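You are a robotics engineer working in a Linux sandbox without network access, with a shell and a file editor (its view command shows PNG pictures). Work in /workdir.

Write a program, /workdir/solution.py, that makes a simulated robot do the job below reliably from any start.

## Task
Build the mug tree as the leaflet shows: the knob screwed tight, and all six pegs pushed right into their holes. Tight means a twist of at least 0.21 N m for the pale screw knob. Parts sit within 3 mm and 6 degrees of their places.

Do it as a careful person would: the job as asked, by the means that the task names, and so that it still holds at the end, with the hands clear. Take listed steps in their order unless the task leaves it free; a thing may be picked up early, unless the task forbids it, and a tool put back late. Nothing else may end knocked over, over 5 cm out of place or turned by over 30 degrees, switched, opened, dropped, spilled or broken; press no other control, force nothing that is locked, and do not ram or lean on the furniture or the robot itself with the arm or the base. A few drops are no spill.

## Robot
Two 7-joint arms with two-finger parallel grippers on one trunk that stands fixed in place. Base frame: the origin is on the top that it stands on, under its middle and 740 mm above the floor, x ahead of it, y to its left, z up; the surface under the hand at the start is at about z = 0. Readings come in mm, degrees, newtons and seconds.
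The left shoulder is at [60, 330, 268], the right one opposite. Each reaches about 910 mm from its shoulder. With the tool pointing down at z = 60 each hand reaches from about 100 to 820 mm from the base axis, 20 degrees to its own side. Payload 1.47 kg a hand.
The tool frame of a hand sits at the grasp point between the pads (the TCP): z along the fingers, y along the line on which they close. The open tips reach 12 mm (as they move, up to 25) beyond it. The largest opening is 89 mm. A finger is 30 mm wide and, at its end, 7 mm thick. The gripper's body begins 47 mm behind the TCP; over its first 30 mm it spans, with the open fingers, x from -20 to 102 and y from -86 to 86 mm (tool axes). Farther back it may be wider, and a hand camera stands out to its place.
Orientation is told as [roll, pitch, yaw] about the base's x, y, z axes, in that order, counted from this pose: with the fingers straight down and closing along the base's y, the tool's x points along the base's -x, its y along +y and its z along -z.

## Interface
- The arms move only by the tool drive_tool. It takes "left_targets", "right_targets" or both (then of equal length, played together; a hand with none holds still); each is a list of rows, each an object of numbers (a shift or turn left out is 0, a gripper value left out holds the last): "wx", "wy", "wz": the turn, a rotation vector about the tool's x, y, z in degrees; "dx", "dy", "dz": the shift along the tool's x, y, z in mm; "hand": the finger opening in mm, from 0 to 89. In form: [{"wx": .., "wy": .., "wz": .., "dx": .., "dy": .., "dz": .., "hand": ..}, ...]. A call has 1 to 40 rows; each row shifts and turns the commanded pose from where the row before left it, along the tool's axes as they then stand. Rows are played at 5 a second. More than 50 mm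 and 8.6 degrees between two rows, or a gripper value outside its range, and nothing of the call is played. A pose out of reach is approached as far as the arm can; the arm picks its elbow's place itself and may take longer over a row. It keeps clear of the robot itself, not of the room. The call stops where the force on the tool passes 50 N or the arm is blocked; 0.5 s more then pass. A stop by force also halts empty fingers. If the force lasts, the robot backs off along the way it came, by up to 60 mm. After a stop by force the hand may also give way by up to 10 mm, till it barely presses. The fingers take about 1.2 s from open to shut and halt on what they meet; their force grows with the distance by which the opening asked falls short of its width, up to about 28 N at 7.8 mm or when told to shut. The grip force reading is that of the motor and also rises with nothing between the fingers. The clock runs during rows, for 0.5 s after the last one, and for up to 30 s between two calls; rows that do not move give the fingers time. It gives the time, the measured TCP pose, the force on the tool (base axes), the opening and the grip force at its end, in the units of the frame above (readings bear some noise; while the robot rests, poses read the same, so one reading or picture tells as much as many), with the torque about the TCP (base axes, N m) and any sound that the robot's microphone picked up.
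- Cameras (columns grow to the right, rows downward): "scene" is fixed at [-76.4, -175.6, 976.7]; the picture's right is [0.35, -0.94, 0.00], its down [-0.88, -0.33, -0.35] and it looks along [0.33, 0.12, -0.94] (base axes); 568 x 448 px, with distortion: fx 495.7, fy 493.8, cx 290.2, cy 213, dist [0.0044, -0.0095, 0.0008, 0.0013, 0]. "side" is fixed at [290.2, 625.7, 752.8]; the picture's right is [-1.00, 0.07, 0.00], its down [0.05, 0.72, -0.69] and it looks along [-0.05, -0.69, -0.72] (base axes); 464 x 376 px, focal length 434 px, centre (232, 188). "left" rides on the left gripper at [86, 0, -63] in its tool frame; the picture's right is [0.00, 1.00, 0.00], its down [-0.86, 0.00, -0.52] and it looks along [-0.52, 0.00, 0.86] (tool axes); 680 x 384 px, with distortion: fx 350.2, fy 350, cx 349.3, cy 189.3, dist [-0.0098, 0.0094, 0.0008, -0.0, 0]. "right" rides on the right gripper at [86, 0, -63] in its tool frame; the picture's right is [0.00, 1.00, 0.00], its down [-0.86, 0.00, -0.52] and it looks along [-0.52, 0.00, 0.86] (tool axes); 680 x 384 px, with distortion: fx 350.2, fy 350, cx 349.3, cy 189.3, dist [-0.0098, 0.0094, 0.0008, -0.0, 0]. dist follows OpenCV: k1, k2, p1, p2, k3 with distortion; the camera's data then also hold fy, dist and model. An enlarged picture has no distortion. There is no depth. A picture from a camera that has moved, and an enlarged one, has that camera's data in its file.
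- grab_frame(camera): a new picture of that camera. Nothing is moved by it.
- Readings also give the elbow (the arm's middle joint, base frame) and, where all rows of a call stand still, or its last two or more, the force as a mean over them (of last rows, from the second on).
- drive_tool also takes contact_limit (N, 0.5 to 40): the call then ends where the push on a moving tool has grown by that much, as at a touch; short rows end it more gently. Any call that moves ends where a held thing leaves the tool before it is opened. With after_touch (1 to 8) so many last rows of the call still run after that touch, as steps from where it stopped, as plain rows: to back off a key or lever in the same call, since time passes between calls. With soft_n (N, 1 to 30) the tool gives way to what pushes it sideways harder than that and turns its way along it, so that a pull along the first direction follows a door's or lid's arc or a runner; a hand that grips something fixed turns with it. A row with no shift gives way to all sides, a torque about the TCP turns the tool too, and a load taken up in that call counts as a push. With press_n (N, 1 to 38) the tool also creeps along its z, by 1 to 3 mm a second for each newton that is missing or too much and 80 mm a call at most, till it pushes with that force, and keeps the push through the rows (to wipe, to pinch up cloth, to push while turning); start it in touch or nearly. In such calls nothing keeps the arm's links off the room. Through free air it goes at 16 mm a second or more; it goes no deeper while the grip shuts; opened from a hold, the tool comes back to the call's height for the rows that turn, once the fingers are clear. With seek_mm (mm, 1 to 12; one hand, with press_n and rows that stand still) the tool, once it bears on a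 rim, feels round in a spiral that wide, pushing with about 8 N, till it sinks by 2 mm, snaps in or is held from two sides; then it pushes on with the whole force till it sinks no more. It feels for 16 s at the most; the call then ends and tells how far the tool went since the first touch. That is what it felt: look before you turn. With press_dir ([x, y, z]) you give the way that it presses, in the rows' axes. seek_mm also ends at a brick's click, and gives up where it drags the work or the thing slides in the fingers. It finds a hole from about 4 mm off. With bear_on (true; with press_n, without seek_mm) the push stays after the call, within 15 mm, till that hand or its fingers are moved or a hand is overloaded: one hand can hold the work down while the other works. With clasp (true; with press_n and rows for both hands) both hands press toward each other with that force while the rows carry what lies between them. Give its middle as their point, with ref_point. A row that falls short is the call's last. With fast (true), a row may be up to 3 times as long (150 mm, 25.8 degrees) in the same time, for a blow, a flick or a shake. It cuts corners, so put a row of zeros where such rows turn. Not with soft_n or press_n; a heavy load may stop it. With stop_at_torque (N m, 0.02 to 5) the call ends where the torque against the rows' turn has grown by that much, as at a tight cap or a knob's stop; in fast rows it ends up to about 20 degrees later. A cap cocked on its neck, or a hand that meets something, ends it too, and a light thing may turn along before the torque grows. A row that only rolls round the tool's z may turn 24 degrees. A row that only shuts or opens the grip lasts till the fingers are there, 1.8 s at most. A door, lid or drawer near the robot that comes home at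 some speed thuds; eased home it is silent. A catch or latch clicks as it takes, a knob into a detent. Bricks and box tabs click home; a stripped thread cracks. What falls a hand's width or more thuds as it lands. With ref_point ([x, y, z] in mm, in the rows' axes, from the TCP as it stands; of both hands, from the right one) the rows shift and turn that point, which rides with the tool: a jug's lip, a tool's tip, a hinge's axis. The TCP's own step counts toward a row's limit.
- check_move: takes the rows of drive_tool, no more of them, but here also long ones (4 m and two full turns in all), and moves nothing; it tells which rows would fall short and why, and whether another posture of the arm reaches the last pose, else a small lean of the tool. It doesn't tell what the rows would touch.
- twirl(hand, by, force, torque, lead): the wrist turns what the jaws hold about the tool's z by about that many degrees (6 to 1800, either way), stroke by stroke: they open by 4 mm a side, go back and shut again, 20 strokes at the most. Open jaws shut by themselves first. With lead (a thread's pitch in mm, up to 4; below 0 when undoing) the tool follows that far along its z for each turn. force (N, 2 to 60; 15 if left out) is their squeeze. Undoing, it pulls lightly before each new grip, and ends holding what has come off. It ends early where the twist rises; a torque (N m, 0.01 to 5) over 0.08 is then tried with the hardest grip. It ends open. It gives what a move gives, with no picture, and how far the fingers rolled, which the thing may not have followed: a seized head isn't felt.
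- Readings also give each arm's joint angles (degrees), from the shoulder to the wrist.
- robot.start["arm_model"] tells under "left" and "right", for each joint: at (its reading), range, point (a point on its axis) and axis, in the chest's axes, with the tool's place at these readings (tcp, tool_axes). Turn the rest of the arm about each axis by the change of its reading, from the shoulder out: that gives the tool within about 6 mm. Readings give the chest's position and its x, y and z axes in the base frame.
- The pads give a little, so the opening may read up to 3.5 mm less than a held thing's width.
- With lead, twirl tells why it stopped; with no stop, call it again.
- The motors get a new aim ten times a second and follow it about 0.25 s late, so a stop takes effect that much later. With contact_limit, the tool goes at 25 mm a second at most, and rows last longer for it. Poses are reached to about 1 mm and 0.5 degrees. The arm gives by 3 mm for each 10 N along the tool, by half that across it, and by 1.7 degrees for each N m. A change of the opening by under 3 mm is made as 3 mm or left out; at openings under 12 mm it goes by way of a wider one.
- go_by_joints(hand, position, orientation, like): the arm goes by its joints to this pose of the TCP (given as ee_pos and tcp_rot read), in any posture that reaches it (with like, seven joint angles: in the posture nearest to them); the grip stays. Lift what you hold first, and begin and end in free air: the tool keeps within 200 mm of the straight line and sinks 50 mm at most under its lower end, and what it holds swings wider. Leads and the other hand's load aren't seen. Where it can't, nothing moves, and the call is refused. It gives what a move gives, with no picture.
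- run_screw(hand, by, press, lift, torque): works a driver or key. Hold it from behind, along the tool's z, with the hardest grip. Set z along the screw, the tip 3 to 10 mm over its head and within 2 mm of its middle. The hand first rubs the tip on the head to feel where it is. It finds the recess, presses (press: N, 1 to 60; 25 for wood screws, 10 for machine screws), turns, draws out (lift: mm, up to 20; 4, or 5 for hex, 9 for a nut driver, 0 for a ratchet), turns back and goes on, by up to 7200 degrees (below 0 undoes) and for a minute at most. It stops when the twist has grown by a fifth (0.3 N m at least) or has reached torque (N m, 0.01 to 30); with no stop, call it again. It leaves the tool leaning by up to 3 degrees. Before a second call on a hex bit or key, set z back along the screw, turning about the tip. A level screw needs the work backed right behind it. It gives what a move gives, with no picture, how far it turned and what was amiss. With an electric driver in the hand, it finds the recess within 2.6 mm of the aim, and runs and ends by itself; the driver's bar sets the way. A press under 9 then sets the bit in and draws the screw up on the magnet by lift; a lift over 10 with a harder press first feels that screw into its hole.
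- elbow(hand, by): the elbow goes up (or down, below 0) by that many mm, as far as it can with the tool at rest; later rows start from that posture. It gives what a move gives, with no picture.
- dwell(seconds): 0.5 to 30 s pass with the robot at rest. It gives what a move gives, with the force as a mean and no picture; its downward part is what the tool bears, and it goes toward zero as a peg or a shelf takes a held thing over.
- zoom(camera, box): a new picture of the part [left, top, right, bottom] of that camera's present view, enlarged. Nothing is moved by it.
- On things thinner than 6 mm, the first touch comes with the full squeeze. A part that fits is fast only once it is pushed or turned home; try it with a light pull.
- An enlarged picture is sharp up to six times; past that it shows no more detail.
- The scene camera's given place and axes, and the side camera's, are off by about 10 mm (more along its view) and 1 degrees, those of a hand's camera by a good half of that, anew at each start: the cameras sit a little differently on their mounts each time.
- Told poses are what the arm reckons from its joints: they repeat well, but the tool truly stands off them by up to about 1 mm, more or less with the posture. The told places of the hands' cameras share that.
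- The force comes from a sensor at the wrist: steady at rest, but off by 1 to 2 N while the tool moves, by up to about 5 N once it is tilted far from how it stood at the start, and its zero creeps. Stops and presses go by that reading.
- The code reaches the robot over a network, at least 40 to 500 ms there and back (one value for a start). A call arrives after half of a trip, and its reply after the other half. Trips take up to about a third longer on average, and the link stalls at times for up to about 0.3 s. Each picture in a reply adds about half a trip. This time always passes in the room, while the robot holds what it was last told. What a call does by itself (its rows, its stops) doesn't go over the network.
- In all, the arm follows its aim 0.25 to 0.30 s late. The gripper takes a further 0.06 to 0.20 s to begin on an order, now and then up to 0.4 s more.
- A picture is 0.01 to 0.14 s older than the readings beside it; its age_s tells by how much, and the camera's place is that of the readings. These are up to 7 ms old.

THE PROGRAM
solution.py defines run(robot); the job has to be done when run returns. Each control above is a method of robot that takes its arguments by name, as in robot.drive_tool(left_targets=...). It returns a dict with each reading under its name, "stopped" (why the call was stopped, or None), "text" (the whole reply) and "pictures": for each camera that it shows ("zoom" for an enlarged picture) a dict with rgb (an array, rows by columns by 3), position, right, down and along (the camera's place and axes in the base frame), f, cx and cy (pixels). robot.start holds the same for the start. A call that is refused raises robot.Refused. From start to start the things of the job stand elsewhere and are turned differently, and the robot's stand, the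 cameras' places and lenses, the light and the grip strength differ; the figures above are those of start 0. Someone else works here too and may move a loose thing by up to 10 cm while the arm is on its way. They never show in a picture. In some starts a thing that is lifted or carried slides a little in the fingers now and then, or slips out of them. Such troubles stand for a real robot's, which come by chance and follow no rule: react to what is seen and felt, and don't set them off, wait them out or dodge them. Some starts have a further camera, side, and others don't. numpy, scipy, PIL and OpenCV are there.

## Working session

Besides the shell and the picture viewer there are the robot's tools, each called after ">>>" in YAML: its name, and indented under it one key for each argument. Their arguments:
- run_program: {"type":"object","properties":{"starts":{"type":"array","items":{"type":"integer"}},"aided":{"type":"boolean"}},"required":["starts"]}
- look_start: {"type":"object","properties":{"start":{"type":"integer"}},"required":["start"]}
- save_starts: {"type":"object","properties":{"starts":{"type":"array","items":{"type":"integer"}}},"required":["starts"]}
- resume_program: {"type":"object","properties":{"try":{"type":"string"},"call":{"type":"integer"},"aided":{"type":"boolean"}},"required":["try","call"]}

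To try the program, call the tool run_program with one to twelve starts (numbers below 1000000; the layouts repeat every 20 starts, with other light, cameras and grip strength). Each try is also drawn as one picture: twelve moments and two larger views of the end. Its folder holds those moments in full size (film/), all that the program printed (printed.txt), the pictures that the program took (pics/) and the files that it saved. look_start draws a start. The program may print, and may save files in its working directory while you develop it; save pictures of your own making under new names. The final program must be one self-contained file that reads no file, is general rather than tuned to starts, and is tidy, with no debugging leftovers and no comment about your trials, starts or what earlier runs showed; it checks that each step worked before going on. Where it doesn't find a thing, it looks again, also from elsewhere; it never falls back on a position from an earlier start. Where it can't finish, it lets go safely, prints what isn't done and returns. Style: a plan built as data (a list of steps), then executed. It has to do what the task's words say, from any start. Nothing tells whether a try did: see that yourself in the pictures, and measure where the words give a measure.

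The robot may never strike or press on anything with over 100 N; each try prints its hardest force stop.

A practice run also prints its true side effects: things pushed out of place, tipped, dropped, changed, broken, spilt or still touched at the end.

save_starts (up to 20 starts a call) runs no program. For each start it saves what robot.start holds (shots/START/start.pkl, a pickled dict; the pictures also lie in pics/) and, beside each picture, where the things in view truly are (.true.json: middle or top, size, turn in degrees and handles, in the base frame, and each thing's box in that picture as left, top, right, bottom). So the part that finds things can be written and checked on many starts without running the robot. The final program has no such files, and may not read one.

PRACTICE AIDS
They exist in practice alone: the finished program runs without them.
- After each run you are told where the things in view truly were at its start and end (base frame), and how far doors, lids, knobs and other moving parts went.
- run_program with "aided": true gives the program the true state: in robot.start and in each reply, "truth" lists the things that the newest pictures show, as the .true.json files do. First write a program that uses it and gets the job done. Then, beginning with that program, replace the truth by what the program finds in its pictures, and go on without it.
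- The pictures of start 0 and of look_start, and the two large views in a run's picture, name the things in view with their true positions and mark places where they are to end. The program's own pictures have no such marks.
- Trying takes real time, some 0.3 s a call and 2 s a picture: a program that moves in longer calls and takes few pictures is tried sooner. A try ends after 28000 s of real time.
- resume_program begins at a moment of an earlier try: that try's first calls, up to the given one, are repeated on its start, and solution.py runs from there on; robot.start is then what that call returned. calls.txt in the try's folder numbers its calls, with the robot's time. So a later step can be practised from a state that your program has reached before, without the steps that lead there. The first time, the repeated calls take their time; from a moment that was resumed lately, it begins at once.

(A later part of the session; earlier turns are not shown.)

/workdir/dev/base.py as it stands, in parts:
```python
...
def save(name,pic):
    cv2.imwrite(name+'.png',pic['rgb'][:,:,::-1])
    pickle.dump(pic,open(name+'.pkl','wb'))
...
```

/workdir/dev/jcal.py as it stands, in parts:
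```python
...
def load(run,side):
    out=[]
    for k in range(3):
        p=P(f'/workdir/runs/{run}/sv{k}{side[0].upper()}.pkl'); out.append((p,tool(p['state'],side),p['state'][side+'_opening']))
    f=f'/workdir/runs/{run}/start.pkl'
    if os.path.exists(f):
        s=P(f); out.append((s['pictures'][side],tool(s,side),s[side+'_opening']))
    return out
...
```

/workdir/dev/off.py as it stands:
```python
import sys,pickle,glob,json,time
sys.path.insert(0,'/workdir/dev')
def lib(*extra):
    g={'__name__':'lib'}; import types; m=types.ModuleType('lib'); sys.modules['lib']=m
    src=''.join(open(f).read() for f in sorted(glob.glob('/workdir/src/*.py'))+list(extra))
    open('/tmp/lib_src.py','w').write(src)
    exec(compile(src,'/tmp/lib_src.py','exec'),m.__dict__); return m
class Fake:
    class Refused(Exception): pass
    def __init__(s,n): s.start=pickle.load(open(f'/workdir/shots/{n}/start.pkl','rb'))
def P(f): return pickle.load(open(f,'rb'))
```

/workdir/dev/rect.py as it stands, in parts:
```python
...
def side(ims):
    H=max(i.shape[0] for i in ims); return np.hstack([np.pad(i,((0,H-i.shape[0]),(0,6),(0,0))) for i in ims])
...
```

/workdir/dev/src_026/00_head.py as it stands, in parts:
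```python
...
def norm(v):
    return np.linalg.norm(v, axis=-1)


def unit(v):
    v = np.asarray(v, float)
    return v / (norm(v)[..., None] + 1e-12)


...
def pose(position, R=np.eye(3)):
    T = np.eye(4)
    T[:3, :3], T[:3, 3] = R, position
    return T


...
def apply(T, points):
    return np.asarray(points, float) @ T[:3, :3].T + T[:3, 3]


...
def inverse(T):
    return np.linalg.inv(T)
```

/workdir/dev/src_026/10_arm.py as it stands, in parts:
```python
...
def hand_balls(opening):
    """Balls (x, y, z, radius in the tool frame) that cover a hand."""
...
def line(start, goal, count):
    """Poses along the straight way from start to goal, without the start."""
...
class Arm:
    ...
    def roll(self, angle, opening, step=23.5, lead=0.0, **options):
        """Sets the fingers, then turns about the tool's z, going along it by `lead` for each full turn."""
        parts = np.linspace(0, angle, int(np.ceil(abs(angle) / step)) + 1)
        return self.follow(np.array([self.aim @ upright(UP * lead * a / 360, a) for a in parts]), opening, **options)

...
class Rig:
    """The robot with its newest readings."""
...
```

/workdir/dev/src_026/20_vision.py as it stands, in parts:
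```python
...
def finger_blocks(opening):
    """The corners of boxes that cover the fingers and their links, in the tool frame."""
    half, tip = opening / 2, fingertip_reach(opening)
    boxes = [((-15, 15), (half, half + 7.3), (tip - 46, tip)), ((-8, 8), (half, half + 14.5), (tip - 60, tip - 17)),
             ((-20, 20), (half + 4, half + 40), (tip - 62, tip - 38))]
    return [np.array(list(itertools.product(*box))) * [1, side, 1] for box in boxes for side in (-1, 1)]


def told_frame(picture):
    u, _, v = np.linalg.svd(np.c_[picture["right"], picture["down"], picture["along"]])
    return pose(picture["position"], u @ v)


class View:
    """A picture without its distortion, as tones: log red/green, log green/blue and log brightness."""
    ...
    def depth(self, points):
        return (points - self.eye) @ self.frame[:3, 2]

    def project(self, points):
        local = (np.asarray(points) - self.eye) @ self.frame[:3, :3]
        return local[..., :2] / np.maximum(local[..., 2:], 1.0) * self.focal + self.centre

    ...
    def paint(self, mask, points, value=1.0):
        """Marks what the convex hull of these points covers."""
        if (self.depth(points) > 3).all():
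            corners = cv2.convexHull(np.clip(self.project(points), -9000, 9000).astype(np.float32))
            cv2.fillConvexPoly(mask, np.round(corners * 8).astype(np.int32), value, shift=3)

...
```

```bash
cd /workdir && cat dev/lg.sh; dev/lg.sh 026_start130 270 400 | cut -c1-260
```

```text
#!/bin/bash
# lg.sh RUN t0 t1 : compact log
awk -v a=$2 -v b=$3 '$1>=a && $1<=b' /workdir/runs/$1/log.txt | sed -E 's/STOP stopped in //; s/\((left|right) hand\): //; s/the force on the tool changed.*/TOUCH/; s/the torque grew.*/TORQUE/; s/; the commanded pose.*//; s/\{.contact_limit.: ([0-9.]+)\}/c\1/; s/\{.stop_at_torque.: ([0-9.]+)\}/t\1/; s/ \[.stops so far.*//; s/>move n/ n/; s/ +/ /g; s/\[ /[/g; s/ \]/]/g' | { if [ -z "$J" ]; then sed -E 's/ J\[[^]]*\]//'; else cat; fi; } | { if [ -z "$T" ]; then sed -E '/ PIC /s/ \[\(.*//'; else cat; fi; } | cut -c1-${W:-190}
 270.6 l set_down>steer n3 c6 p[469.4 138.9 63.9] F[-0.1 0. -0.4] tw0.01 o52.0 
 272.1 l set_down>steer n5 c3 p[470.1 138.9 54.4] F[0.1 0.3 0.5] tw0.02 o52.0 row 5 TOUCH
 273.4 l set_down>release>set_fingers n1 p[470.2 138.9 54.4] F[0. -0.1 -0.1] tw0.01 o60.4 
 274.6 l relocate>set_down n3 p[469.5 138.3 124.7] F[0.1 0. 0.1] tw0.01 o60.4 
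 274.6 SABOTAGE done True
 278.1 l grasp_options>park>travel n12 p[320.1 430.7 409.3] F[0.2 0. -0.1] tw0.00 o60.4 
 278.1 TAKE spacer lean 60 y/axis 90 y rise 0 [0.9 0. 18.5]
 284.8 r take>go>travel n17 p[520.5 55.7 73.9] F[-1.5 -0.9 0.4] tw-0.01 o60.4 
 284.8 PIC 24 right sab_take>take>look
 284.8 fit#23 inspect>confirm>settle v[24] ['spacer'] d[0.4 -0.9 0.] r[0. 0. -0.1] -> [458.6 161.6 18.4] yaw0.0 ag0.94 n189
 287.8 r take>steer n3 p[506.8 77.6 57.] F[-1.2 -0.6 0.3] tw-0.01 o60.4 
 290.7 r take>steer n3 c5 p[486.2 115.6 38.3] F[-1.2 -0.5 0.4] tw-0.01 o60.4 row 3 TOUCH
 290.7 !!!!! Lost something is in the way to the spacer
 291.5 r take>release>set_fingers n1 p[486.6 115.2 38.3] F[-1.5 -0.6 0.2] tw-0.02 o60.4 
 292.9 r sab_take>take n4 p[527. 43.8 86.4] F[-1.3 -0.6 0.4] tw-0.01 o60.4 
 297.3 r views_from_above>park>travel n16 p[318.6 -430.6 409.3] F[-0.9 -0.7 0.2] tw0.00 o60.4 
 299.6 l survey>views_from_above>travel n7 p[401. 231.6 409.4] F[0. 0.1 -0.5] tw0.02 o20.4 
 299.6 PIC 25 left survey>views_from_above>look
 302.8 l survey>views_from_above>travel n11 p[311.1 131.3 409.5] F[0.2 0. -0.2] tw0.01 o55.2 
 302.8 PIC 26 left survey>views_from_above>look
 305.1 l survey>views_from_above>travel n7 p[309.9 351.5 409.3] F[0.1 0.1 -0.2] tw-0.00 o88.8 
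 305.1 PIC 27 left survey>views_from_above>look
 306.9 l views_from_above>park>travel n4 p[319.5 431.5 409.5] F[-0.2 -0.2 -0.3] tw0.01 o88.8 
 309.9 r survey>views_from_above>travel n11 p[399.5 -230.9 409.6] F[-1. -0.6 0.3] tw-0.02 o20.4 
 309.9 PIC 28 right survey>views_from_above>look
 312.9 r survey>views_from_above>travel n11 p[310.5 -130.6 410.1] F[-0.9 -0.6 0.3] tw-0.00 o55.2 
 312.9 PIC 29 right survey>views_from_above>look
 315.3 r survey>views_from_above>travel n7 p[308.4 -351.3 409.2] F[-1. -0.6 0.2] tw-0.01 o88.8 
 315.3 PIC 30 right survey>views_from_above>look
 315.3 fit#24 place_foot>find_foot>settle v[25, 26, 27, 28, 29, 30] ['foot'] d[-3.9 -2. 0.] r[0. 0. 0.] -> [354.1 29. 0.] yaw0.0 ag0.80 n307
 315.3 STOCK foot [354.1 29.] [('collar', 427, 260, 10, 0), ('peg', 446, -147, 56, 0), ('peg', 408, -203, 56, 0), ('peg', 399, -156, 56, 0), ('peg', 417, -250, 56, 0), ('spacer', 471, 139, 1
 323.4 r grasp_options>park>travel n4 p[319.1 -431. 409.] F[-1. -0.4 -0.1] tw0.00 o88.8 
 323.4 TAKE spacer lean 60 y/axis 90 y rise 0 [0.9 -0. 18.5]
 330.1 r take>go>travel n17 p[520.3 53.3 73.7] F[-0.8 -0.3 0.9] tw-0.03 o60.0 
 330.1 PIC 31 right sab_take>take>look
 330.1 fit#25 inspect>confirm>settle v[31] ['spacer'] d[0.5 -0.1 0.] r[0. 0. -0.3] -> [458.1 161.4 18.4] yaw0.0 ag0.95 n188
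 333.1 r take>steer n3 p[506.3 78. 58.5] F[-1.1 -0.4 0.5] tw-0.02 o60.0 
 336.0 r take>steer n3 c5 p[486.1 114. 35.8] F[-1.7 -0.5 0.4] tw-0.02 o60.0 row 3 TOUCH
 336.0 !!!!! Lost something is in the way to the spacer
 336.8 r take>release>set_fingers n1 p[485.8 113.1 35.] F[-1.2 -0.2 0.5] tw-0.01 o60.0 
 338.2 r sab_take>take n4 p[527.3 41.5 82.4] F[-0.9 0. 0.2] tw-0.02 o60.0 
 342.6 r views_from_above>park>travel n16 p[323.3 -431.2 411.1] F[-0.8 0. 0.1] tw-0.02 o60.0 
 345.5 l survey>views_from_above>travel n11 p[401. 231.2 410.4] F[0.1 -0.1 -0.1] tw0.01 o19.6 
 345.5 PIC 32 left survey>views_from_above>look
 348.7 l survey>views_from_above>travel n11 p[311.4 131.2 412.] F[0.3 0. -0.1] tw0.01 o54.8 
 348.7 PIC 33 left survey>views_from_above>look
 351.2 l survey>views_from_above>travel n7 p[309.6 351.4 409.7] F[0.1 -0.1 -0.1] tw0.00 o88.8 
 351.2 PIC 34 left survey>views_from_above>look
 352.9 l views_from_above>park>travel n4 p[318.9 431.2 409.1] F[-0.1 -0.1 -0.3] tw0.02 o88.8 
 355.9 r survey>views_from_above>travel n11 p[403.8 -230.4 410.] F[-0.7 -0.4 0.5] tw-0.00 o20.0 
 355.9 PIC 35 right survey>views_from_above>look
 359.1 r survey>views_from_above>travel n11 p[313.7 -130.8 411.] F[-0.9 -0.4 0.5] tw-0.01 o54.8 
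 359.1 PIC 36 right survey>views_from_above>look
 361.4 r survey>views_from_above>travel n7 p[314. -351.5 411.3] F[-1.3 -0.1 0.5] tw-0.01 o88.8 
 363.5 l survey>views_from_above>travel n0 {'seconds': 1.5} p[319.1 431.1 409.1] F[0.1 -0.1 -0.2] tw0.02 o88.8 
 363.5 r survey>views_from_above>travel n0 {'seconds': 1.5} p[313.4 -350.6 411.6] F[-1.1 -0.2 0.1] tw-0.01 o88.8 
 363.5 PIC 37 right survey>views_from_above>look
 363.5 fit#26 place_foot>find_foot>settle v[32, 33, 34, 35, 36, 37] ['foot'] d[2.9 -2.3 0.] r[0. 0. 0.] -> [353.9 28.7 0.] yaw0.0 ag0.85 n307
 363.5 STOCK foot [353.9 28.7] [('peg', 408, -203, 56, 0), ('peg', 399, -156, 56, 0), ('peg', 417, -250, 56, 0), ('collar', 427, 260, 10, 0), ('peg', 446, -147, 56, 0), ('spacer', 471, 139, 
 372.2 r grasp_options>park>travel n4 p[323.5 -430.6 411.5] F[-0.9 -0.4 0.] tw-0.02 o88.8 
 372.2 TAKE spacer lean 25 y/axis 90 y rise 0 [-1.8 0. 13.1]
 380.5 r take>go>travel n19 p[448.2 178.7 114.7] F[-0.8 -0.4 -0.1] tw-0.01 o60.0 
 380.5 PIC 38 right sab_take>take>look
 380.5 fit#27 inspect>confirm>settle v[38] ['spacer'] d[0.4 0.5 0.] r[0. 0. -0.3] -> [484.3 116.7 18.4] yaw0.0 ag0.97 n166
 383.6 r take>steer n3 p[454.7 168.1 85.7] F[-0.8 -0.6 0.2] tw-0.01 o60.0 
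 386.3 r take>steer n3 c5 p[465.5 149.3 37.6] F[-0.7 -0.5 0.] tw-0.00 o60.0 
 387.3 r take>steer n2 c5 p[467.5 145.3 30.5] F[-0.2 -0.6 0.] tw-0.00 o60.0 
 387.3 PIC 39 right sab_take>take>look
 387.3 fit#28 take>confirm>settle v[39] ['spacer'] d[-0.6 0.2 0.] r[0. 0. 0.1] -> [483.8 117. 18.4] yaw0.0 ag0.87 n141
 388.9 r sab_take>take>set_fingers n1 p[467.5 145.3 30.7] F[-0.6 -0.5 0.1] tw-0.02 o35.2 
 390.5 r sab_take>take n5 p[468.2 145.7 60.1] F[-0.2 -0.7 -0.3] tw-0.01 o35.2 
 391.7 r sab_take>take n3 p[468.4 146. 120.4] F[-0.6 -0.8 -0.3] tw-0.02 o35.2 
 395.8 r set_down>go>travel n14 p[364.7 190.8 83.4] F[-0.6 -0.5 0.] tw-0.02 o0.0 row 14 the held thing left the tool
 397.4 l set_down>go>travel n0 {'seconds': 1.0} p[319.2 430.9 409.1] F[0.1 0. -0.3] tw0.01 o88.8 
 397.4 r set_down>go>travel n0 {'seconds': 1.0} p[364.7 190.8 83.3] F[-1.1 -0.4 0.4] tw-0.01 o0.0 
 397.4 !!!!! Slipped the spacer slipped out of the fingers
```

```bash
cd /workdir && J=1 W=300 dev/lg.sh 026_start130 278 298; J=1 W=300 dev/lg.sh 026_start130 323 343; grep -n "TOUCH\|force on the tool changed" runs/026_start130/log.txt | sed -n 1,20p | cut -c1-330 | grep "take>steer"; J=1 W=300 dev/lg.sh 026_start130 820 840
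```

```text
 278.1 l grasp_options>park>travel n12 p[320.1 430.7 409.3] F[0.2 0. -0.1] tw0.00 o60.4 J[-23 -35 1 118 1 97 -22] 
 278.1 TAKE spacer lean 60 y/axis 90 y rise 0 [0.9 0. 18.5]
 284.8 r take>go>travel n17 p[520.5 55.7 73.9] F[-1.5 -0.9 0.4] tw-0.01 o60.4 J[12 47 13 90 54 69 -131] 
 284.8 PIC 24 right sab_take>take>look
 284.8 fit#23 inspect>confirm>settle v[24] ['spacer'] d[0.4 -0.9 0.] r[0. 0. -0.1] -> [458.6 161.6 18.4] yaw0.0 ag0.94 n189
 287.8 r take>steer n3 p[506.8 77.6 57.] F[-1.2 -0.6 0.3] tw-0.01 o60.4 J[13 48 14 91 56 66 -132] 
 290.7 r take>steer n3 c5 p[486.2 115.6 38.3] F[-1.2 -0.5 0.4] tw-0.01 o60.4 J[17 50 16 91 58 60 -132] row 3 TOUCH
 290.7 !!!!! Lost something is in the way to the spacer
 291.5 r take>release>set_fingers n1 p[486.6 115.2 38.3] F[-1.5 -0.6 0.2] tw-0.02 o60.4 J[17 50 16 91 58 60 -132] 
 292.9 r sab_take>take n4 p[527. 43.8 86.4] F[-1.3 -0.6 0.4] tw-0.01 o60.4 J[10 46 14 90 53 70 -130] 
 297.3 r views_from_above>park>travel n16 p[318.6 -430.6 409.3] F[-0.9 -0.7 0.2] tw0.00 o60.4 J[-14 -36 -4 118 -2 97 -108] 
 323.4 r grasp_options>park>travel n4 p[319.1 -431. 409.] F[-1. -0.4 -0.1] tw0.00 o88.8 J[-8 -36 -8 118 -5 98 -105] 
 323.4 TAKE spacer lean 60 y/axis 90 y rise 0 [0.9 -0. 18.5]
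 330.1 r take>go>travel n17 p[520.3 53.3 73.7] F[-0.8 -0.3 0.9] tw-0.03 o60.0 J[14 47 9 90 57 71 -132] 
 330.1 PIC 31 right sab_take>take>look
 330.1 fit#25 inspect>confirm>settle v[31] ['spacer'] d[0.5 -0.1 0.] r[0. 0. -0.3] -> [458.1 161.4 18.4] yaw0.0 ag0.95 n188
 333.1 r take>steer n3 p[506.3 78. 58.5] F[-1.1 -0.4 0.5] tw-0.02 o60.0 J[16 48 11 91 58 67 -133] 
 336.0 r take>steer n3 c5 p[486.1 114. 35.8] F[-1.7 -0.5 0.4] tw-0.02 o60.0 J[20 50 11 91 61 63 -134] row 3 TOUCH
 336.0 !!!!! Lost something is in the way to the spacer
 336.8 r take>release>set_fingers n1 p[485.8 113.1 35.] F[-1.2 -0.2 0.5] tw-0.01 o60.0 J[20 50 11 91 61 63 -134] 
 338.2 r sab_take>take n4 p[527.3 41.5 82.4] F[-0.9 0. 0.2] tw-0.02 o60.0 J[13 46 8 90 56 72 -132] 
 342.6 r views_from_above>park>travel n16 p[323.3 -431.2 411.1] F[-0.8 0. 0.1] tw-0.02 o60.0 J[-6 -35 -9 117 -5 98 -104] 
156: 290.7 r take>steer>move n3 {'contact_limit': 5} p[ 486.2  115.6   38.3] F[-1.2 -0.5  0.4] tw-0.01 o60.4 J[  17   50   16   91   58   60 -132] STOP stopped in row 3 (right hand): the force on the tool changed by as much as was asked; the  
182: 336.0 r take>steer>move n3 {'contact_limit': 5} p[ 486.1  114.    35.8] F[-1.7 -0.5  0.4] tw-0.02 o60.0 J[  20   50   11   91   61   63 -134] STOP stopped in row 3 (right hand): the force on the tool changed by as much as was asked; the  
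 820.4 r set_down>steer n3 c6 p[470.6 148.8 46.6] F[-0.4 0.6 0.] tw-0.02 o49.2 J[30 46 26 86 -24 53 -24] 
 822.3 r set_down>steer n5 c3 p[470.6 149.9 31.8] F[-0.2 0. 0.9] tw-0.01 o49.2 J[30 47 25 86 -25 52 -24] row 5 TOUCH
 823.3 r set_down>release>set_fingers n1 p[470.3 149.6 31.7] F[0. 0.5 0.2] tw-0.02 o55.2 J[30 48 26 85 -24 52 -24] 
 824.5 r relocate>set_down n3 p[469.1 149.9 102.2] F[-0.5 0.2 0.3] tw-0.02 o55.2 J[29 41 28 84 -22 60 -26] 
 824.5 SABOTAGE done True
 829.2 r grasp_options>park>travel n18 p[318.6 -427.7 412.7] F[-0.4 0.3 0.5] tw-0.02 o55.2 J[-18 -36 -1 118 -1 98 -110] 
 829.2 TAKE knob lean 25 y/axis 90 y rise 0 [-0.9 0. 15.9]
 836.2 l take>go>travel n14 p[422.5 140.3 115.4] F[0. 0. -0.4] tw-0.01 o54.5 J[23 -10 4 155 -42 16 -113] 
 836.2 PIC 85 left sab_take>take>look
 836.2 fit#91 inspect>confirm>settle v[85] ['knob'] d[0.5 6.8 0.] r[0. 0. -1.9] -> [494.6 146.5 15.8] yaw0.0 ag0.12 n119
 836.2 !!!!! Lost the knob is not where it was
```

```bash
cd /workdir && S=1 C=2 python3 dev/vf.py 026_start130 23 25 v39 && echo ok
```

```text
ok
```

View /workdir/dev/m.png

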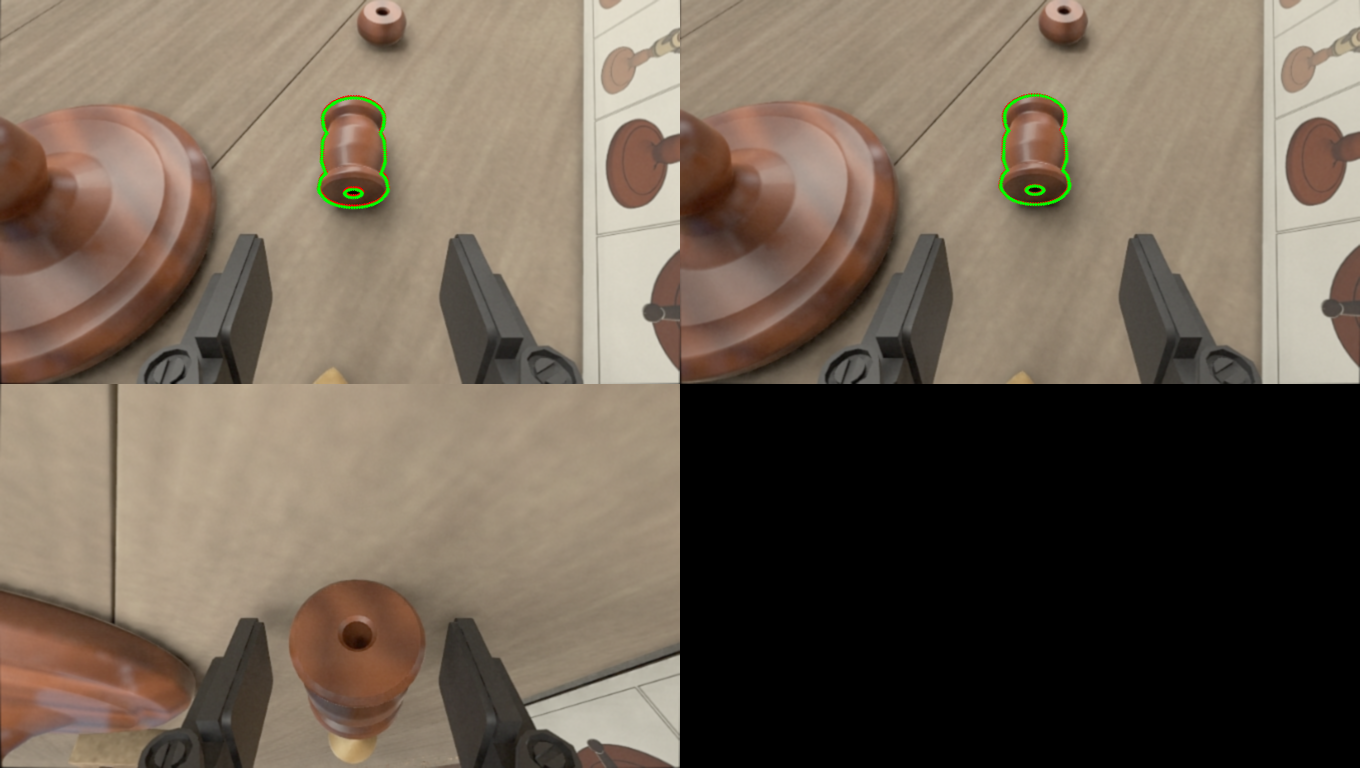

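```bash
cd /workdir && grep "STOCK" runs/026_start130/log.txt | cut -c1-700 | head -3; sed -n 156p runs/026_start130/log.txt; grep -n "LEAFLET_[A-Z]*.*=" src/25_find.py; ls runs/026_start130/film; grep -n "" runs/026_start130/calls.txt | awk '/ 28[0-9]\.| 29[0-3]\./' | cut -c1-200 | head
```

```text
  29.4 STOCK foot [ 354.9   28.7] [('peg', 408, -203, 56, 0), ('peg', 417, -250, 56, 0), ('peg', 399, -156, 56, 0), ('peg', 446, -147, 56, 0), ('collar', 427, 260, 10, 0), ('spacer', 262, 240, 26, 0), ('peg', 455, -194, 56, 0), ('peg', 464, -241, 56, 0), ('knob', 529, 19, 16, 116), ('hub', 258, 364, 25, 30), ('hub', 176, 153, 25, -29), ('mallet', 646, -492, 122, 0)] leaflet (array([ 570.,  280.]), np.float64(12.0)) wall (array([ 1.,  0.,  0.]), np.float64(865.0))
 315.3 STOCK foot [ 354.1   29. ] [('collar', 427, 260, 10, 0), ('peg', 446, -147, 56, 0), ('peg', 408, -203, 56, 0), ('peg', 399, -156, 56, 0), ('peg', 417, -250, 56, 0), ('spacer', 471, 139, 18, -60), ('peg', 464, -241, 56, 0), ('peg', 455, -194, 56, 0), ('knob', 533, 17, 16, 114), ('hub', 270, -161, 29, 123), ('mallet', 646, -492, 122, 0)] leaflet (array([ 570.,  280.]), np.float64(12.0)) wall (array([ 1.,  0.,  0.]), np.float64(865.0))
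 363.5 STOCK foot [ 353.9   28.7] [('peg', 408, -203, 56, 0), ('peg', 399, -156, 56, 0), ('peg', 417, -250, 56, 0), ('collar', 427, 260, 10, 0), ('peg', 446, -147, 56, 0), ('spacer', 471, 139, 18, 120), ('peg', 455, -194, 56, 0), ('peg', 464, -241, 56, 0), ('knob', 540, 15, 16, 108), ('hub', 270, -161, 29, 122), ('mallet', 646, -492, 122, 0)] leaflet (array([ 570.,  280.]), np.float64(12.0)) wall (array([ 1.,  0.,  0.]), np.float64(865.0))
 290.7 r take>steer>move n3 {'contact_limit': 5} p[ 486.2  115.6   38.3] F[-1.2 -0.5  0.4] tw-0.01 o60.4 J[  17   50   16   91   58   60 -132] STOP stopped in row 3 (right hand): the force on the tool changed by as much as was asked; the  
7:LEAFLET_WIDTH, LEAFLET_HEIGHT, LEAFLET_RUN, LEAFLET_DEPTH = 420.0, 265.0, 134.0, 193.0
8:LEAFLET_FACE = np.array([(run, side * LEAFLET_WIDTH / 2, z) for side in (-1, 1)
00_0s.png
01_23s.png
02_82s.png
03_111s.png
04_140s.png
05_235s.png
06_293s.png
07_413s.png
08_515s.png
09_652s.png
10_895s.png
11_946s.png
129:129 280.8 s check_move
130:130 284.8 s drive_tool
131:131 284.9 s grab_frame
132:132 287.8 s drive_tool
133:133 290.7 s drive_tool
134:134 291.5 s drive_tool
135:135 292.9 s drive_tool
136:136 293.3 s check_move
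```

View /workdir/runs/026_start130/film/06_293s.png

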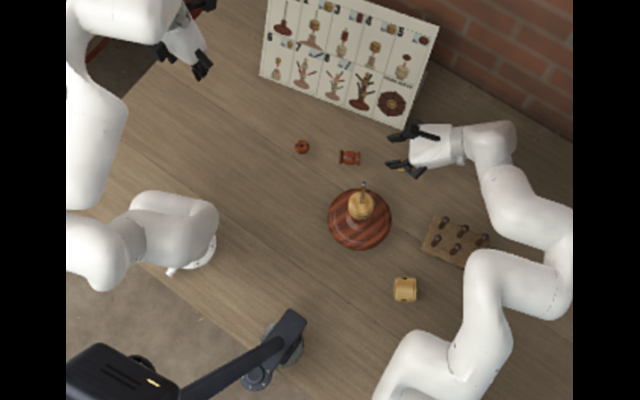

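```bash
cd /workdir; cat dev/extra_geo.py
```

```text
def swing(a, b):
    """The least rotation that takes direction a to direction b."""
    return rotation(unit(np.cross(a, b) + 1e-9 * across(a)) * angle_between(a, b))


def across(v):
    """A unit vector at right angles to v, level where that is defined."""
    side = np.cross(UP, unit(v))
    return unit(side) if norm(side) > 1e-3 else np.array([0.0, 1.0, 0.0])
```

```bash
cd /workdir && python3 - <<'E'
import pickle,numpy as np
for n in list(range(1,8))+list(range(20,40)):
    d=pickle.load(open(f'runs/026_start130/v{n:03d}.pkl','rb'))
    print(n,[(t['name'].split()[-1],t['centre'],t['yaw'],t['tilt']) for t in d['truth'] if 'knob' in t['name']])
E
python3 - <<'E'
from PIL import Image
a=Image.open('/workdir/start0/pics/000_side.png'); print(a.size); a.resize((a.width*3,a.height*3),Image.LANCZOS).save('/workdir/dev/a.png')
E
```

```text
1 [('knob', [529.0, 19.0, 16.0], -64.0, 90)]
2 [('knob', [529.0, 19.0, 16.0], -64.0, 90)]
3 [('knob', [529.0, 19.0, 16.0], -64.0, 90)]
4 [('knob', [529.0, 19.0, 16.0], -64.0, 90)]
5 [('knob', [529.0, 19.0, 16.0], -64.0, 90)]
6 [('knob', [529.0, 19.0, 16.0], -64.0, 90)]
7 [('knob', [529.0, 19.0, 16.0], -64.0, 90)]
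20 [('knob', [529.0, 19.0, 16.0], -64.0, 90)]
21 [('knob', [529.0, 19.0, 16.0], -64.0, 90)]
22 [('knob', [529.0, 19.0, 16.0], -64.0, 90)]
23 [('knob', [529.0, 19.0, 16.0], -64.0, 90)]
24 [('knob', [529.0, 19.0, 16.0], -64.0, 90)]
25 [('knob', [533.0, 17.0, 16.0], 24.0, 90)]
26 [('knob', [533.0, 17.0, 16.0], 24.0, 90)]
27 [('knob', [533.0, 17.0, 16.0], 24.0, 90)]
28 [('knob', [533.0, 17.0, 16.0], 24.0, 90)]
29 [('knob', [533.0, 17.0, 16.0], 24.0, 90)]
30 [('knob', [533.0, 17.0, 16.0], 24.0, 90)]
31 [('knob', [533.0, 17.0, 16.0], 24.0, 90)]
32 [('knob', [541.0, 15.0, 16.0], 6.0, 80)]
33 [('knob', [541.0, 15.0, 16.0], 6.0, 80)]
34 [('knob', [541.0, 15.0, 16.0], 6.0, 80)]
35 [('knob', [541.0, 15.0, 16.0], 6.0, 80)]
36 [('knob', [541.0, 15.0, 16.0], 6.0, 80)]
37 [('knob', [541.0, 15.0, 16.0], 6.0, 80)]
38 [('knob', [541.0, 15.0, 16.0], 6.0, 80)]
39 [('knob', [541.0, 15.0, 16.0], 6.0, 80)]
(464, 376)
```

View /workdir/dev/a.png

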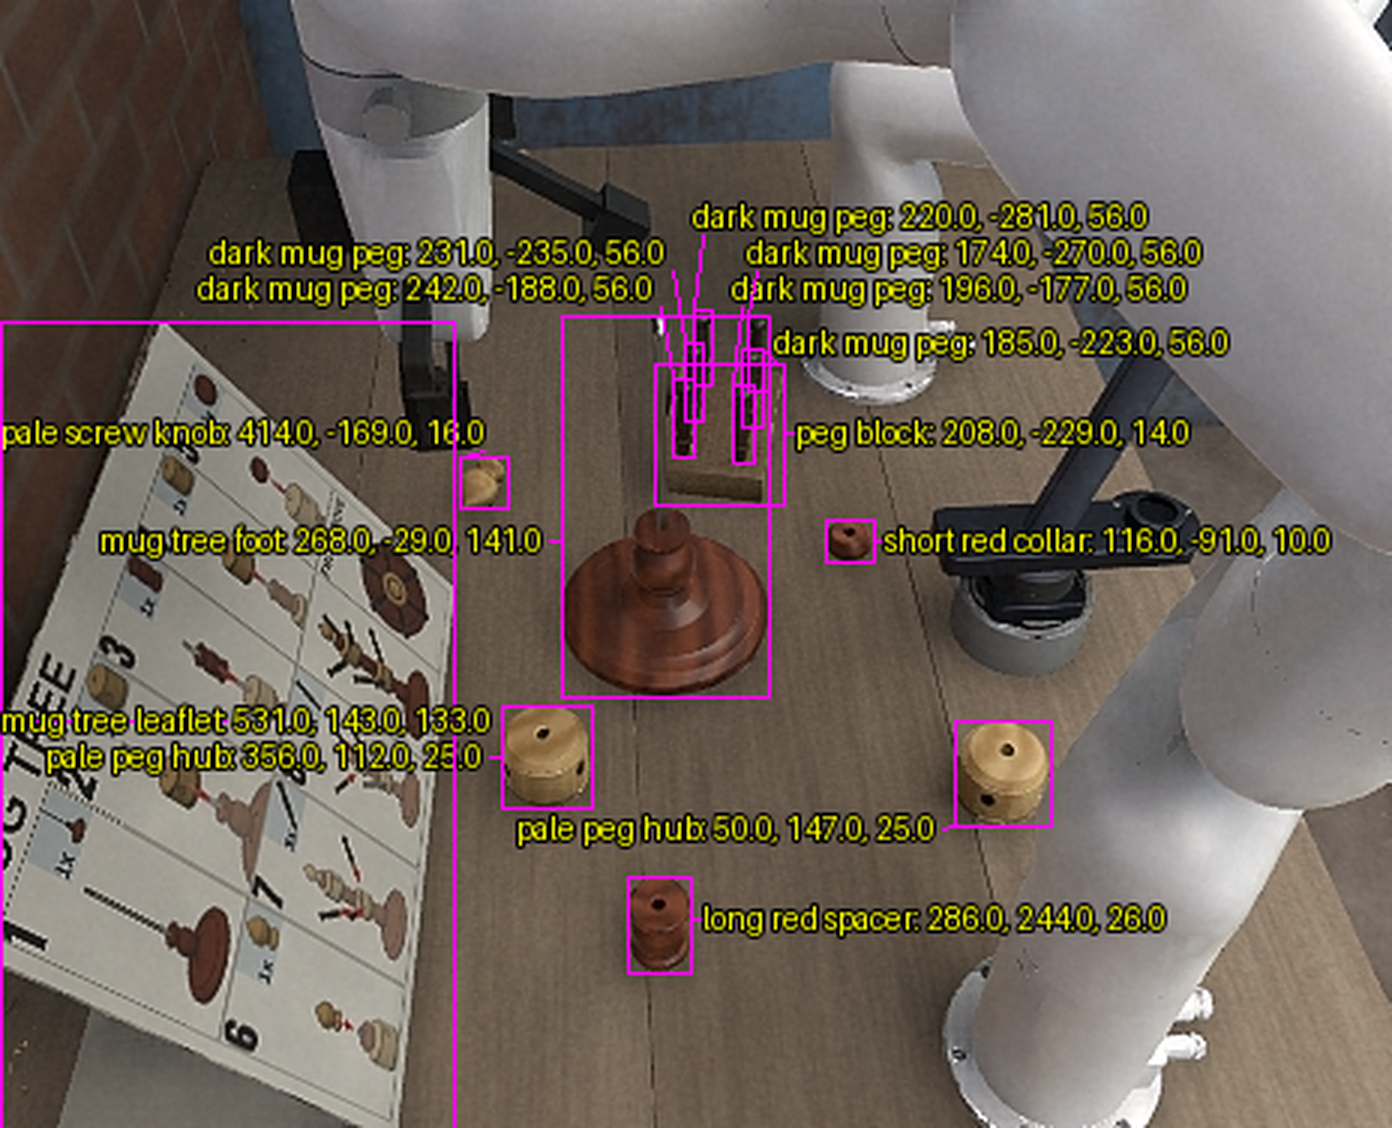

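```bash
cd /workdir && cat dev/off.py | head -30; cat > dev/t53.py <<'E'
import sys; sys.path.insert(0,'/workdir/dev')
from off import *
L=lib(); from lib import *
tiles=[]
for n in range(20):
    s=P(f'/workdir/shots/{n}/start.pkl')
    if 'side' not in s['pictures']: continue
    class R: start=s
    rig=Rig(R); pic=s['pictures']['side']; v=View(pic,told_frame(pic))
    for a in rig.arms:
        c=v.project(apply(a.pose,[0,0,-80])); 
        if not (50<c[0]<v.size[0]-50 and 20<c[1]<v.size[1]-50): continue
        Z=4; im=cv2.resize(pic['rgb'],None,fx=Z,fy=Z,interpolation=cv2.INTER_CUBIC); im=cv2.copyMakeBorder(im,400,400,400,400,cv2.BORDER_CONSTANT)
        for b in hand_balls(a.opening)[[0,1,2,3,4,5,14,23]]:
            p=apply(a.pose,b[:3]); q=(v.project(p)+.5)*Z+400; cv2.circle(im,q.astype(int).tolist(),int(b[3]*v.focal[0]/v.depth(p)*Z),(0,255,0),1)
        x,y=((c+.5)*Z+400).astype(int); t=im[y-230:y+230,x-230:x+230].copy(); cv2.putText(t,f'{n} {a.side}',(5,20),0,.7,(255,255,0),2); tiles.append(t)
print(len(tiles)); tiles=(tiles+[tiles[0]*0]*9)[:9]
cv2.imwrite('/workdir/dev/m.png',np.vstack([np.hstack(tiles[k:k+3]) for k in (0,3,6)])[...,::-1])
E
python3 dev/t53.py
```

```text
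import sys,pickle,glob,json,time
sys.path.insert(0,'/workdir/dev')
def lib(*extra):
    g={'__name__':'lib'}; import types; m=types.ModuleType('lib'); sys.modules['lib']=m
    src=''.join(open(f).read() for f in sorted(glob.glob('/workdir/src/*.py'))+list(extra))
    open('/tmp/lib_src.py','w').write(src)
    exec(compile(src,'/tmp/lib_src.py','exec'),m.__dict__); return m
class Fake:
    class Refused(Exception): pass
    def __init__(s,n): s.start=pickle.load(open(f'/workdir/shots/{n}/start.pkl','rb'))
def P(f): return pickle.load(open(f,'rb'))
25
```

View /workdir/dev/m.png

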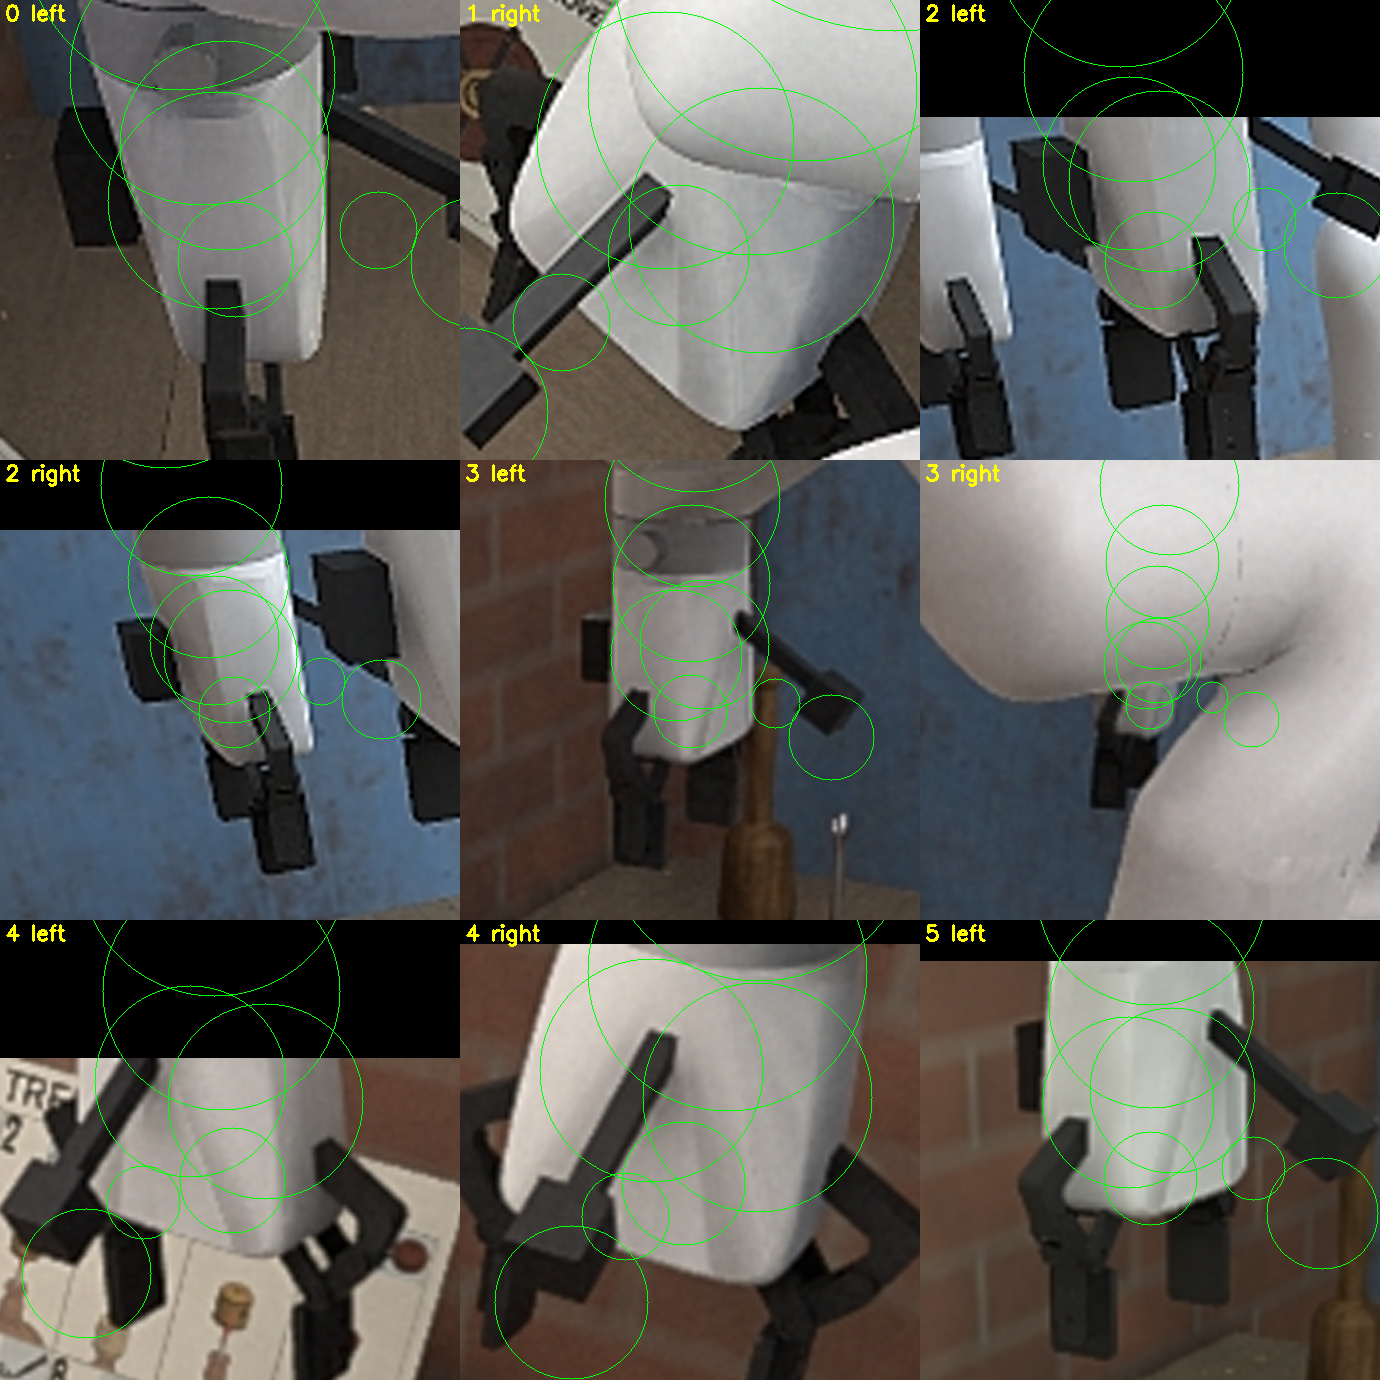

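```bash
cd /workdir && cat > dev/t54.py <<'E'
import sys; sys.path.insert(0,'/workdir/dev')
from off import *
L=lib(); from lib import *
import os
if not os.path.exists('/tmp/cands.pkl'):
    c=[]
    for f in glob.glob('/workdir/runs/02[2-6]*/v*.pkl'):
        d=P(f); B=d['in_way']
        if len(B)<30 or abs(B[0,3]-24)>.1 or abs(B[5,3]-58)>.1: continue
        z=unit(B[2,:3]-B[5,:3]); o=B[2,:3]+68*z; x=unit(B[0,:3]-(o-63*z)); T=pose(o,np.c_[x,np.cross(z,x),z])
        for name,pt in (('box',[-45,0,-110]),('cam',[86,0,-75])):
            l=apply(inverse(d['frame']),apply(T,pt)); p=d['pic']; u=l[:2]/l[2]*p['f']+[p['cx'],p['cy']]
            if l[2]>50 and 30<u[0]<650 and 20<u[1]<360: c.append((name,f,T,l[2],unit(apply(inverse(T),d['frame'][:3,3])-pt),u))
    pickle.dump(c,open('/tmp/cands.pkl','wb'))
c=P('/tmp/cands.pkl'); print(len(c))
for x in sorted(c,key=lambda x:x[3])[:40]: print(x[0],x[1][14:],round(x[3]),x[4].round(1),x[5].round())
E
python3 dev/t54.py
```

```text
0
```

```bash
cd /workdir && cat > dev/t53.py <<'E'
import sys; sys.path.insert(0,'/workdir/dev')
from off import *
L=lib(); from lib import *
tiles=[]; BOX=eval(sys.argv[1]); CAM=eval(sys.argv[2]); want=sys.argv[3:]
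def wire(im,v,pts,off,Z,col):
    q=(v.project(pts)+off+.5)*Z+600
    for i,j in itertools.combinations(range(8),2):
        if bin(i^j).count('1')==1: cv2.line(im,q[i].astype(int).tolist(),q[j].astype(int).tolist(),col,1)
for f in sorted(glob.glob('/workdir/shots/*/start.pkl'))+sorted(glob.glob('/workdir/runs/02[2-6]*/start.pkl')):
    s=P(f); n=f.split('/')[-2].split('start')[-1]
    if 'side' not in s['pictures']: continue
    class R: start=s
    rig=Rig(R); pic=s['pictures']['side']; v=View(pic,told_frame(pic))
    for a in rig.arms:
        c=v.project(apply(a.pose,[0,0,-70])); top=v.project(apply(a.pose,[0,0,-150]))
        if not (50<c[0]<v.size[0]-50 and 0<top[1] and c[1]<v.size[1]-50): continue
        e=apply(inverse(a.pose),v.eye)
        if not want: print(n,a.side,e.round(),round(v.focal[0]/norm(e),2)); continue
        if n+a.side[0] not in want: continue
        m=np.zeros(v.size[::-1],np.float32)
        for b in finger_blocks(a.opening)[:4]: v.paint(m,apply(a.pose,b))
        rim=cv2.dilate(m,np.ones((5,5)))-m; br=v.tones[...,2]
        sc={(dx,dy):(np.roll(br,(-dy,-dx),(0,1))*(rim/rim.sum()-m/m.sum())).sum() for dx in range(-22,23) for dy in range(-22,23)}
        off=np.array(max(sc,key=sc.get))
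        Z=int(4.2*norm(e)/v.focal[0]*.8+.5); im=cv2.resize((255*(pic['rgb']/255)**.6).astype(np.uint8),None,fx=Z,fy=Z,interpolation=cv2.INTER_CUBIC); im=cv2.copyMakeBorder(im,600,600,600,600,cv2.BORDER_CONSTANT)
        for b in finger_blocks(a.opening)[:2]: wire(im,v,apply(a.pose,b),off,Z,(0,255,0))
        for b in (BOX,CAM): wire(im,v,apply(a.pose,np.array(list(itertools.product(*b)))),off,Z,(255,255,0))
        x,y=((v.project(apply(a.pose,[20,0,-60]))+off+.5)*Z+600).astype(int); t=im[y-260:y+260,x-330:x+330].copy(); cv2.putText(t,f'{n} {a.side} {off}',(5,20),0,.7,(255,255,0),2); tiles.append(t)
if want:
    tiles=(tiles+[tiles[0]*0]*6)[:6]
    cv2.imwrite('/workdir/dev/m.png',np.vstack([np.hstack(tiles[k:k+2]) for k in (0,2,4)])[...,::-1])
E
python3 dev/t53.py 0 0
```

```text
0 left [  92.  544. -420.] 0.63
1 right [ 373. -174. -545.] 0.74
10 left [-337.  571. -349.] 0.53
14 left [-100.  527. -415.] 0.58
14 right [ -73.  937. -359.] 0.39
16 left [ 579. -537. -588.] 0.42
16 right [ 590. -144. -570.] 0.5
18 right [-215.  794. -356.] 0.45
19 left [-375.  280. -509.] 0.56
2 right [-184.  939. -340.] 0.39
3 left [ 495. 1044. -340.] 0.43
3 right [ 426. 1786. -353.] 0.28
5 left [ 452.  717. -239.] 0.53
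6 left [ -32. -801. -636.] 0.5
7 left [ 351.  503. -499.] 0.65
8 left [ 375.  626. -474.] 0.59
9 right [ 356. -238. -522.] 0.67
86 left [   72. -1003.  -573.] 0.42
87 left [ 673. -998. -341.] 0.41
94 left [ 727. -128. -544.] 0.56
94 right [ 756.  303. -561.] 0.52
96 left [ 246.  630. -441.] 0.61
99 right [-281. -235. -415.] 0.81
0 left [  92.  544. -420.] 0.63
1 right [ 373. -174. -545.] 0.74
2 right [-184.  939. -340.] 0.39
20 left [-188. -584. -469.] 0.62
20 right [-260. -208. -384.] 0.94
104 left [ 720. -763. -822.] 0.39
104 right [ 659. -332. -762.] 0.49
105 right [ 306. 1048. -397.] 0.36
106 left [-135. -746. -626.] 0.38
107 left [ 347.  606. -210.] 0.71
107 right [ 449. 1433. -208.] 0.34
108 left [  537.    98. -1015.] 0.45
108 right [  538.   374. -1052.] 0.42
109 left [  -8.  695. -420.] 0.47
110 left [ 247. -943.  -66.] 0.53
111 left [-109.  613. -445.] 0.51
113 left [ -83. 1357. -690.] 0.34
113 right [ -27. 1655. -756.] 0.28
114 left [ -74.  718. -384.] 0.56
114 right [ -82. 1020. -390.] 0.41
118 right [ 289. -488. -337.] 0.78
106 left [-135. -746. -626.] 0.38
109 left [  -8.  695. -420.] 0.47
113 left [ -83. 1357. -690.] 0.34
113 right [ -27. 1655. -756.] 0.28
123 left [ 410.  698. -353.] 0.57
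121 left [-354. -699. -366.] 0.5
121 right [-402. -384. -306.] 0.68
123 left [ 410.  698. -353.] 0.57
130 left [ -354.   858. -1121.] 0.35
130 right [ -312.  1252. -1173.] 0.3
```

```bash
cd /workdir && python3 dev/t53.py "((-56,-30),(-16,16),(-135,-90))" "((76,104),(-16,16),(-88,-62))" 0l 20l 20r 99r 111l 121r
```

```text
(no output)
```

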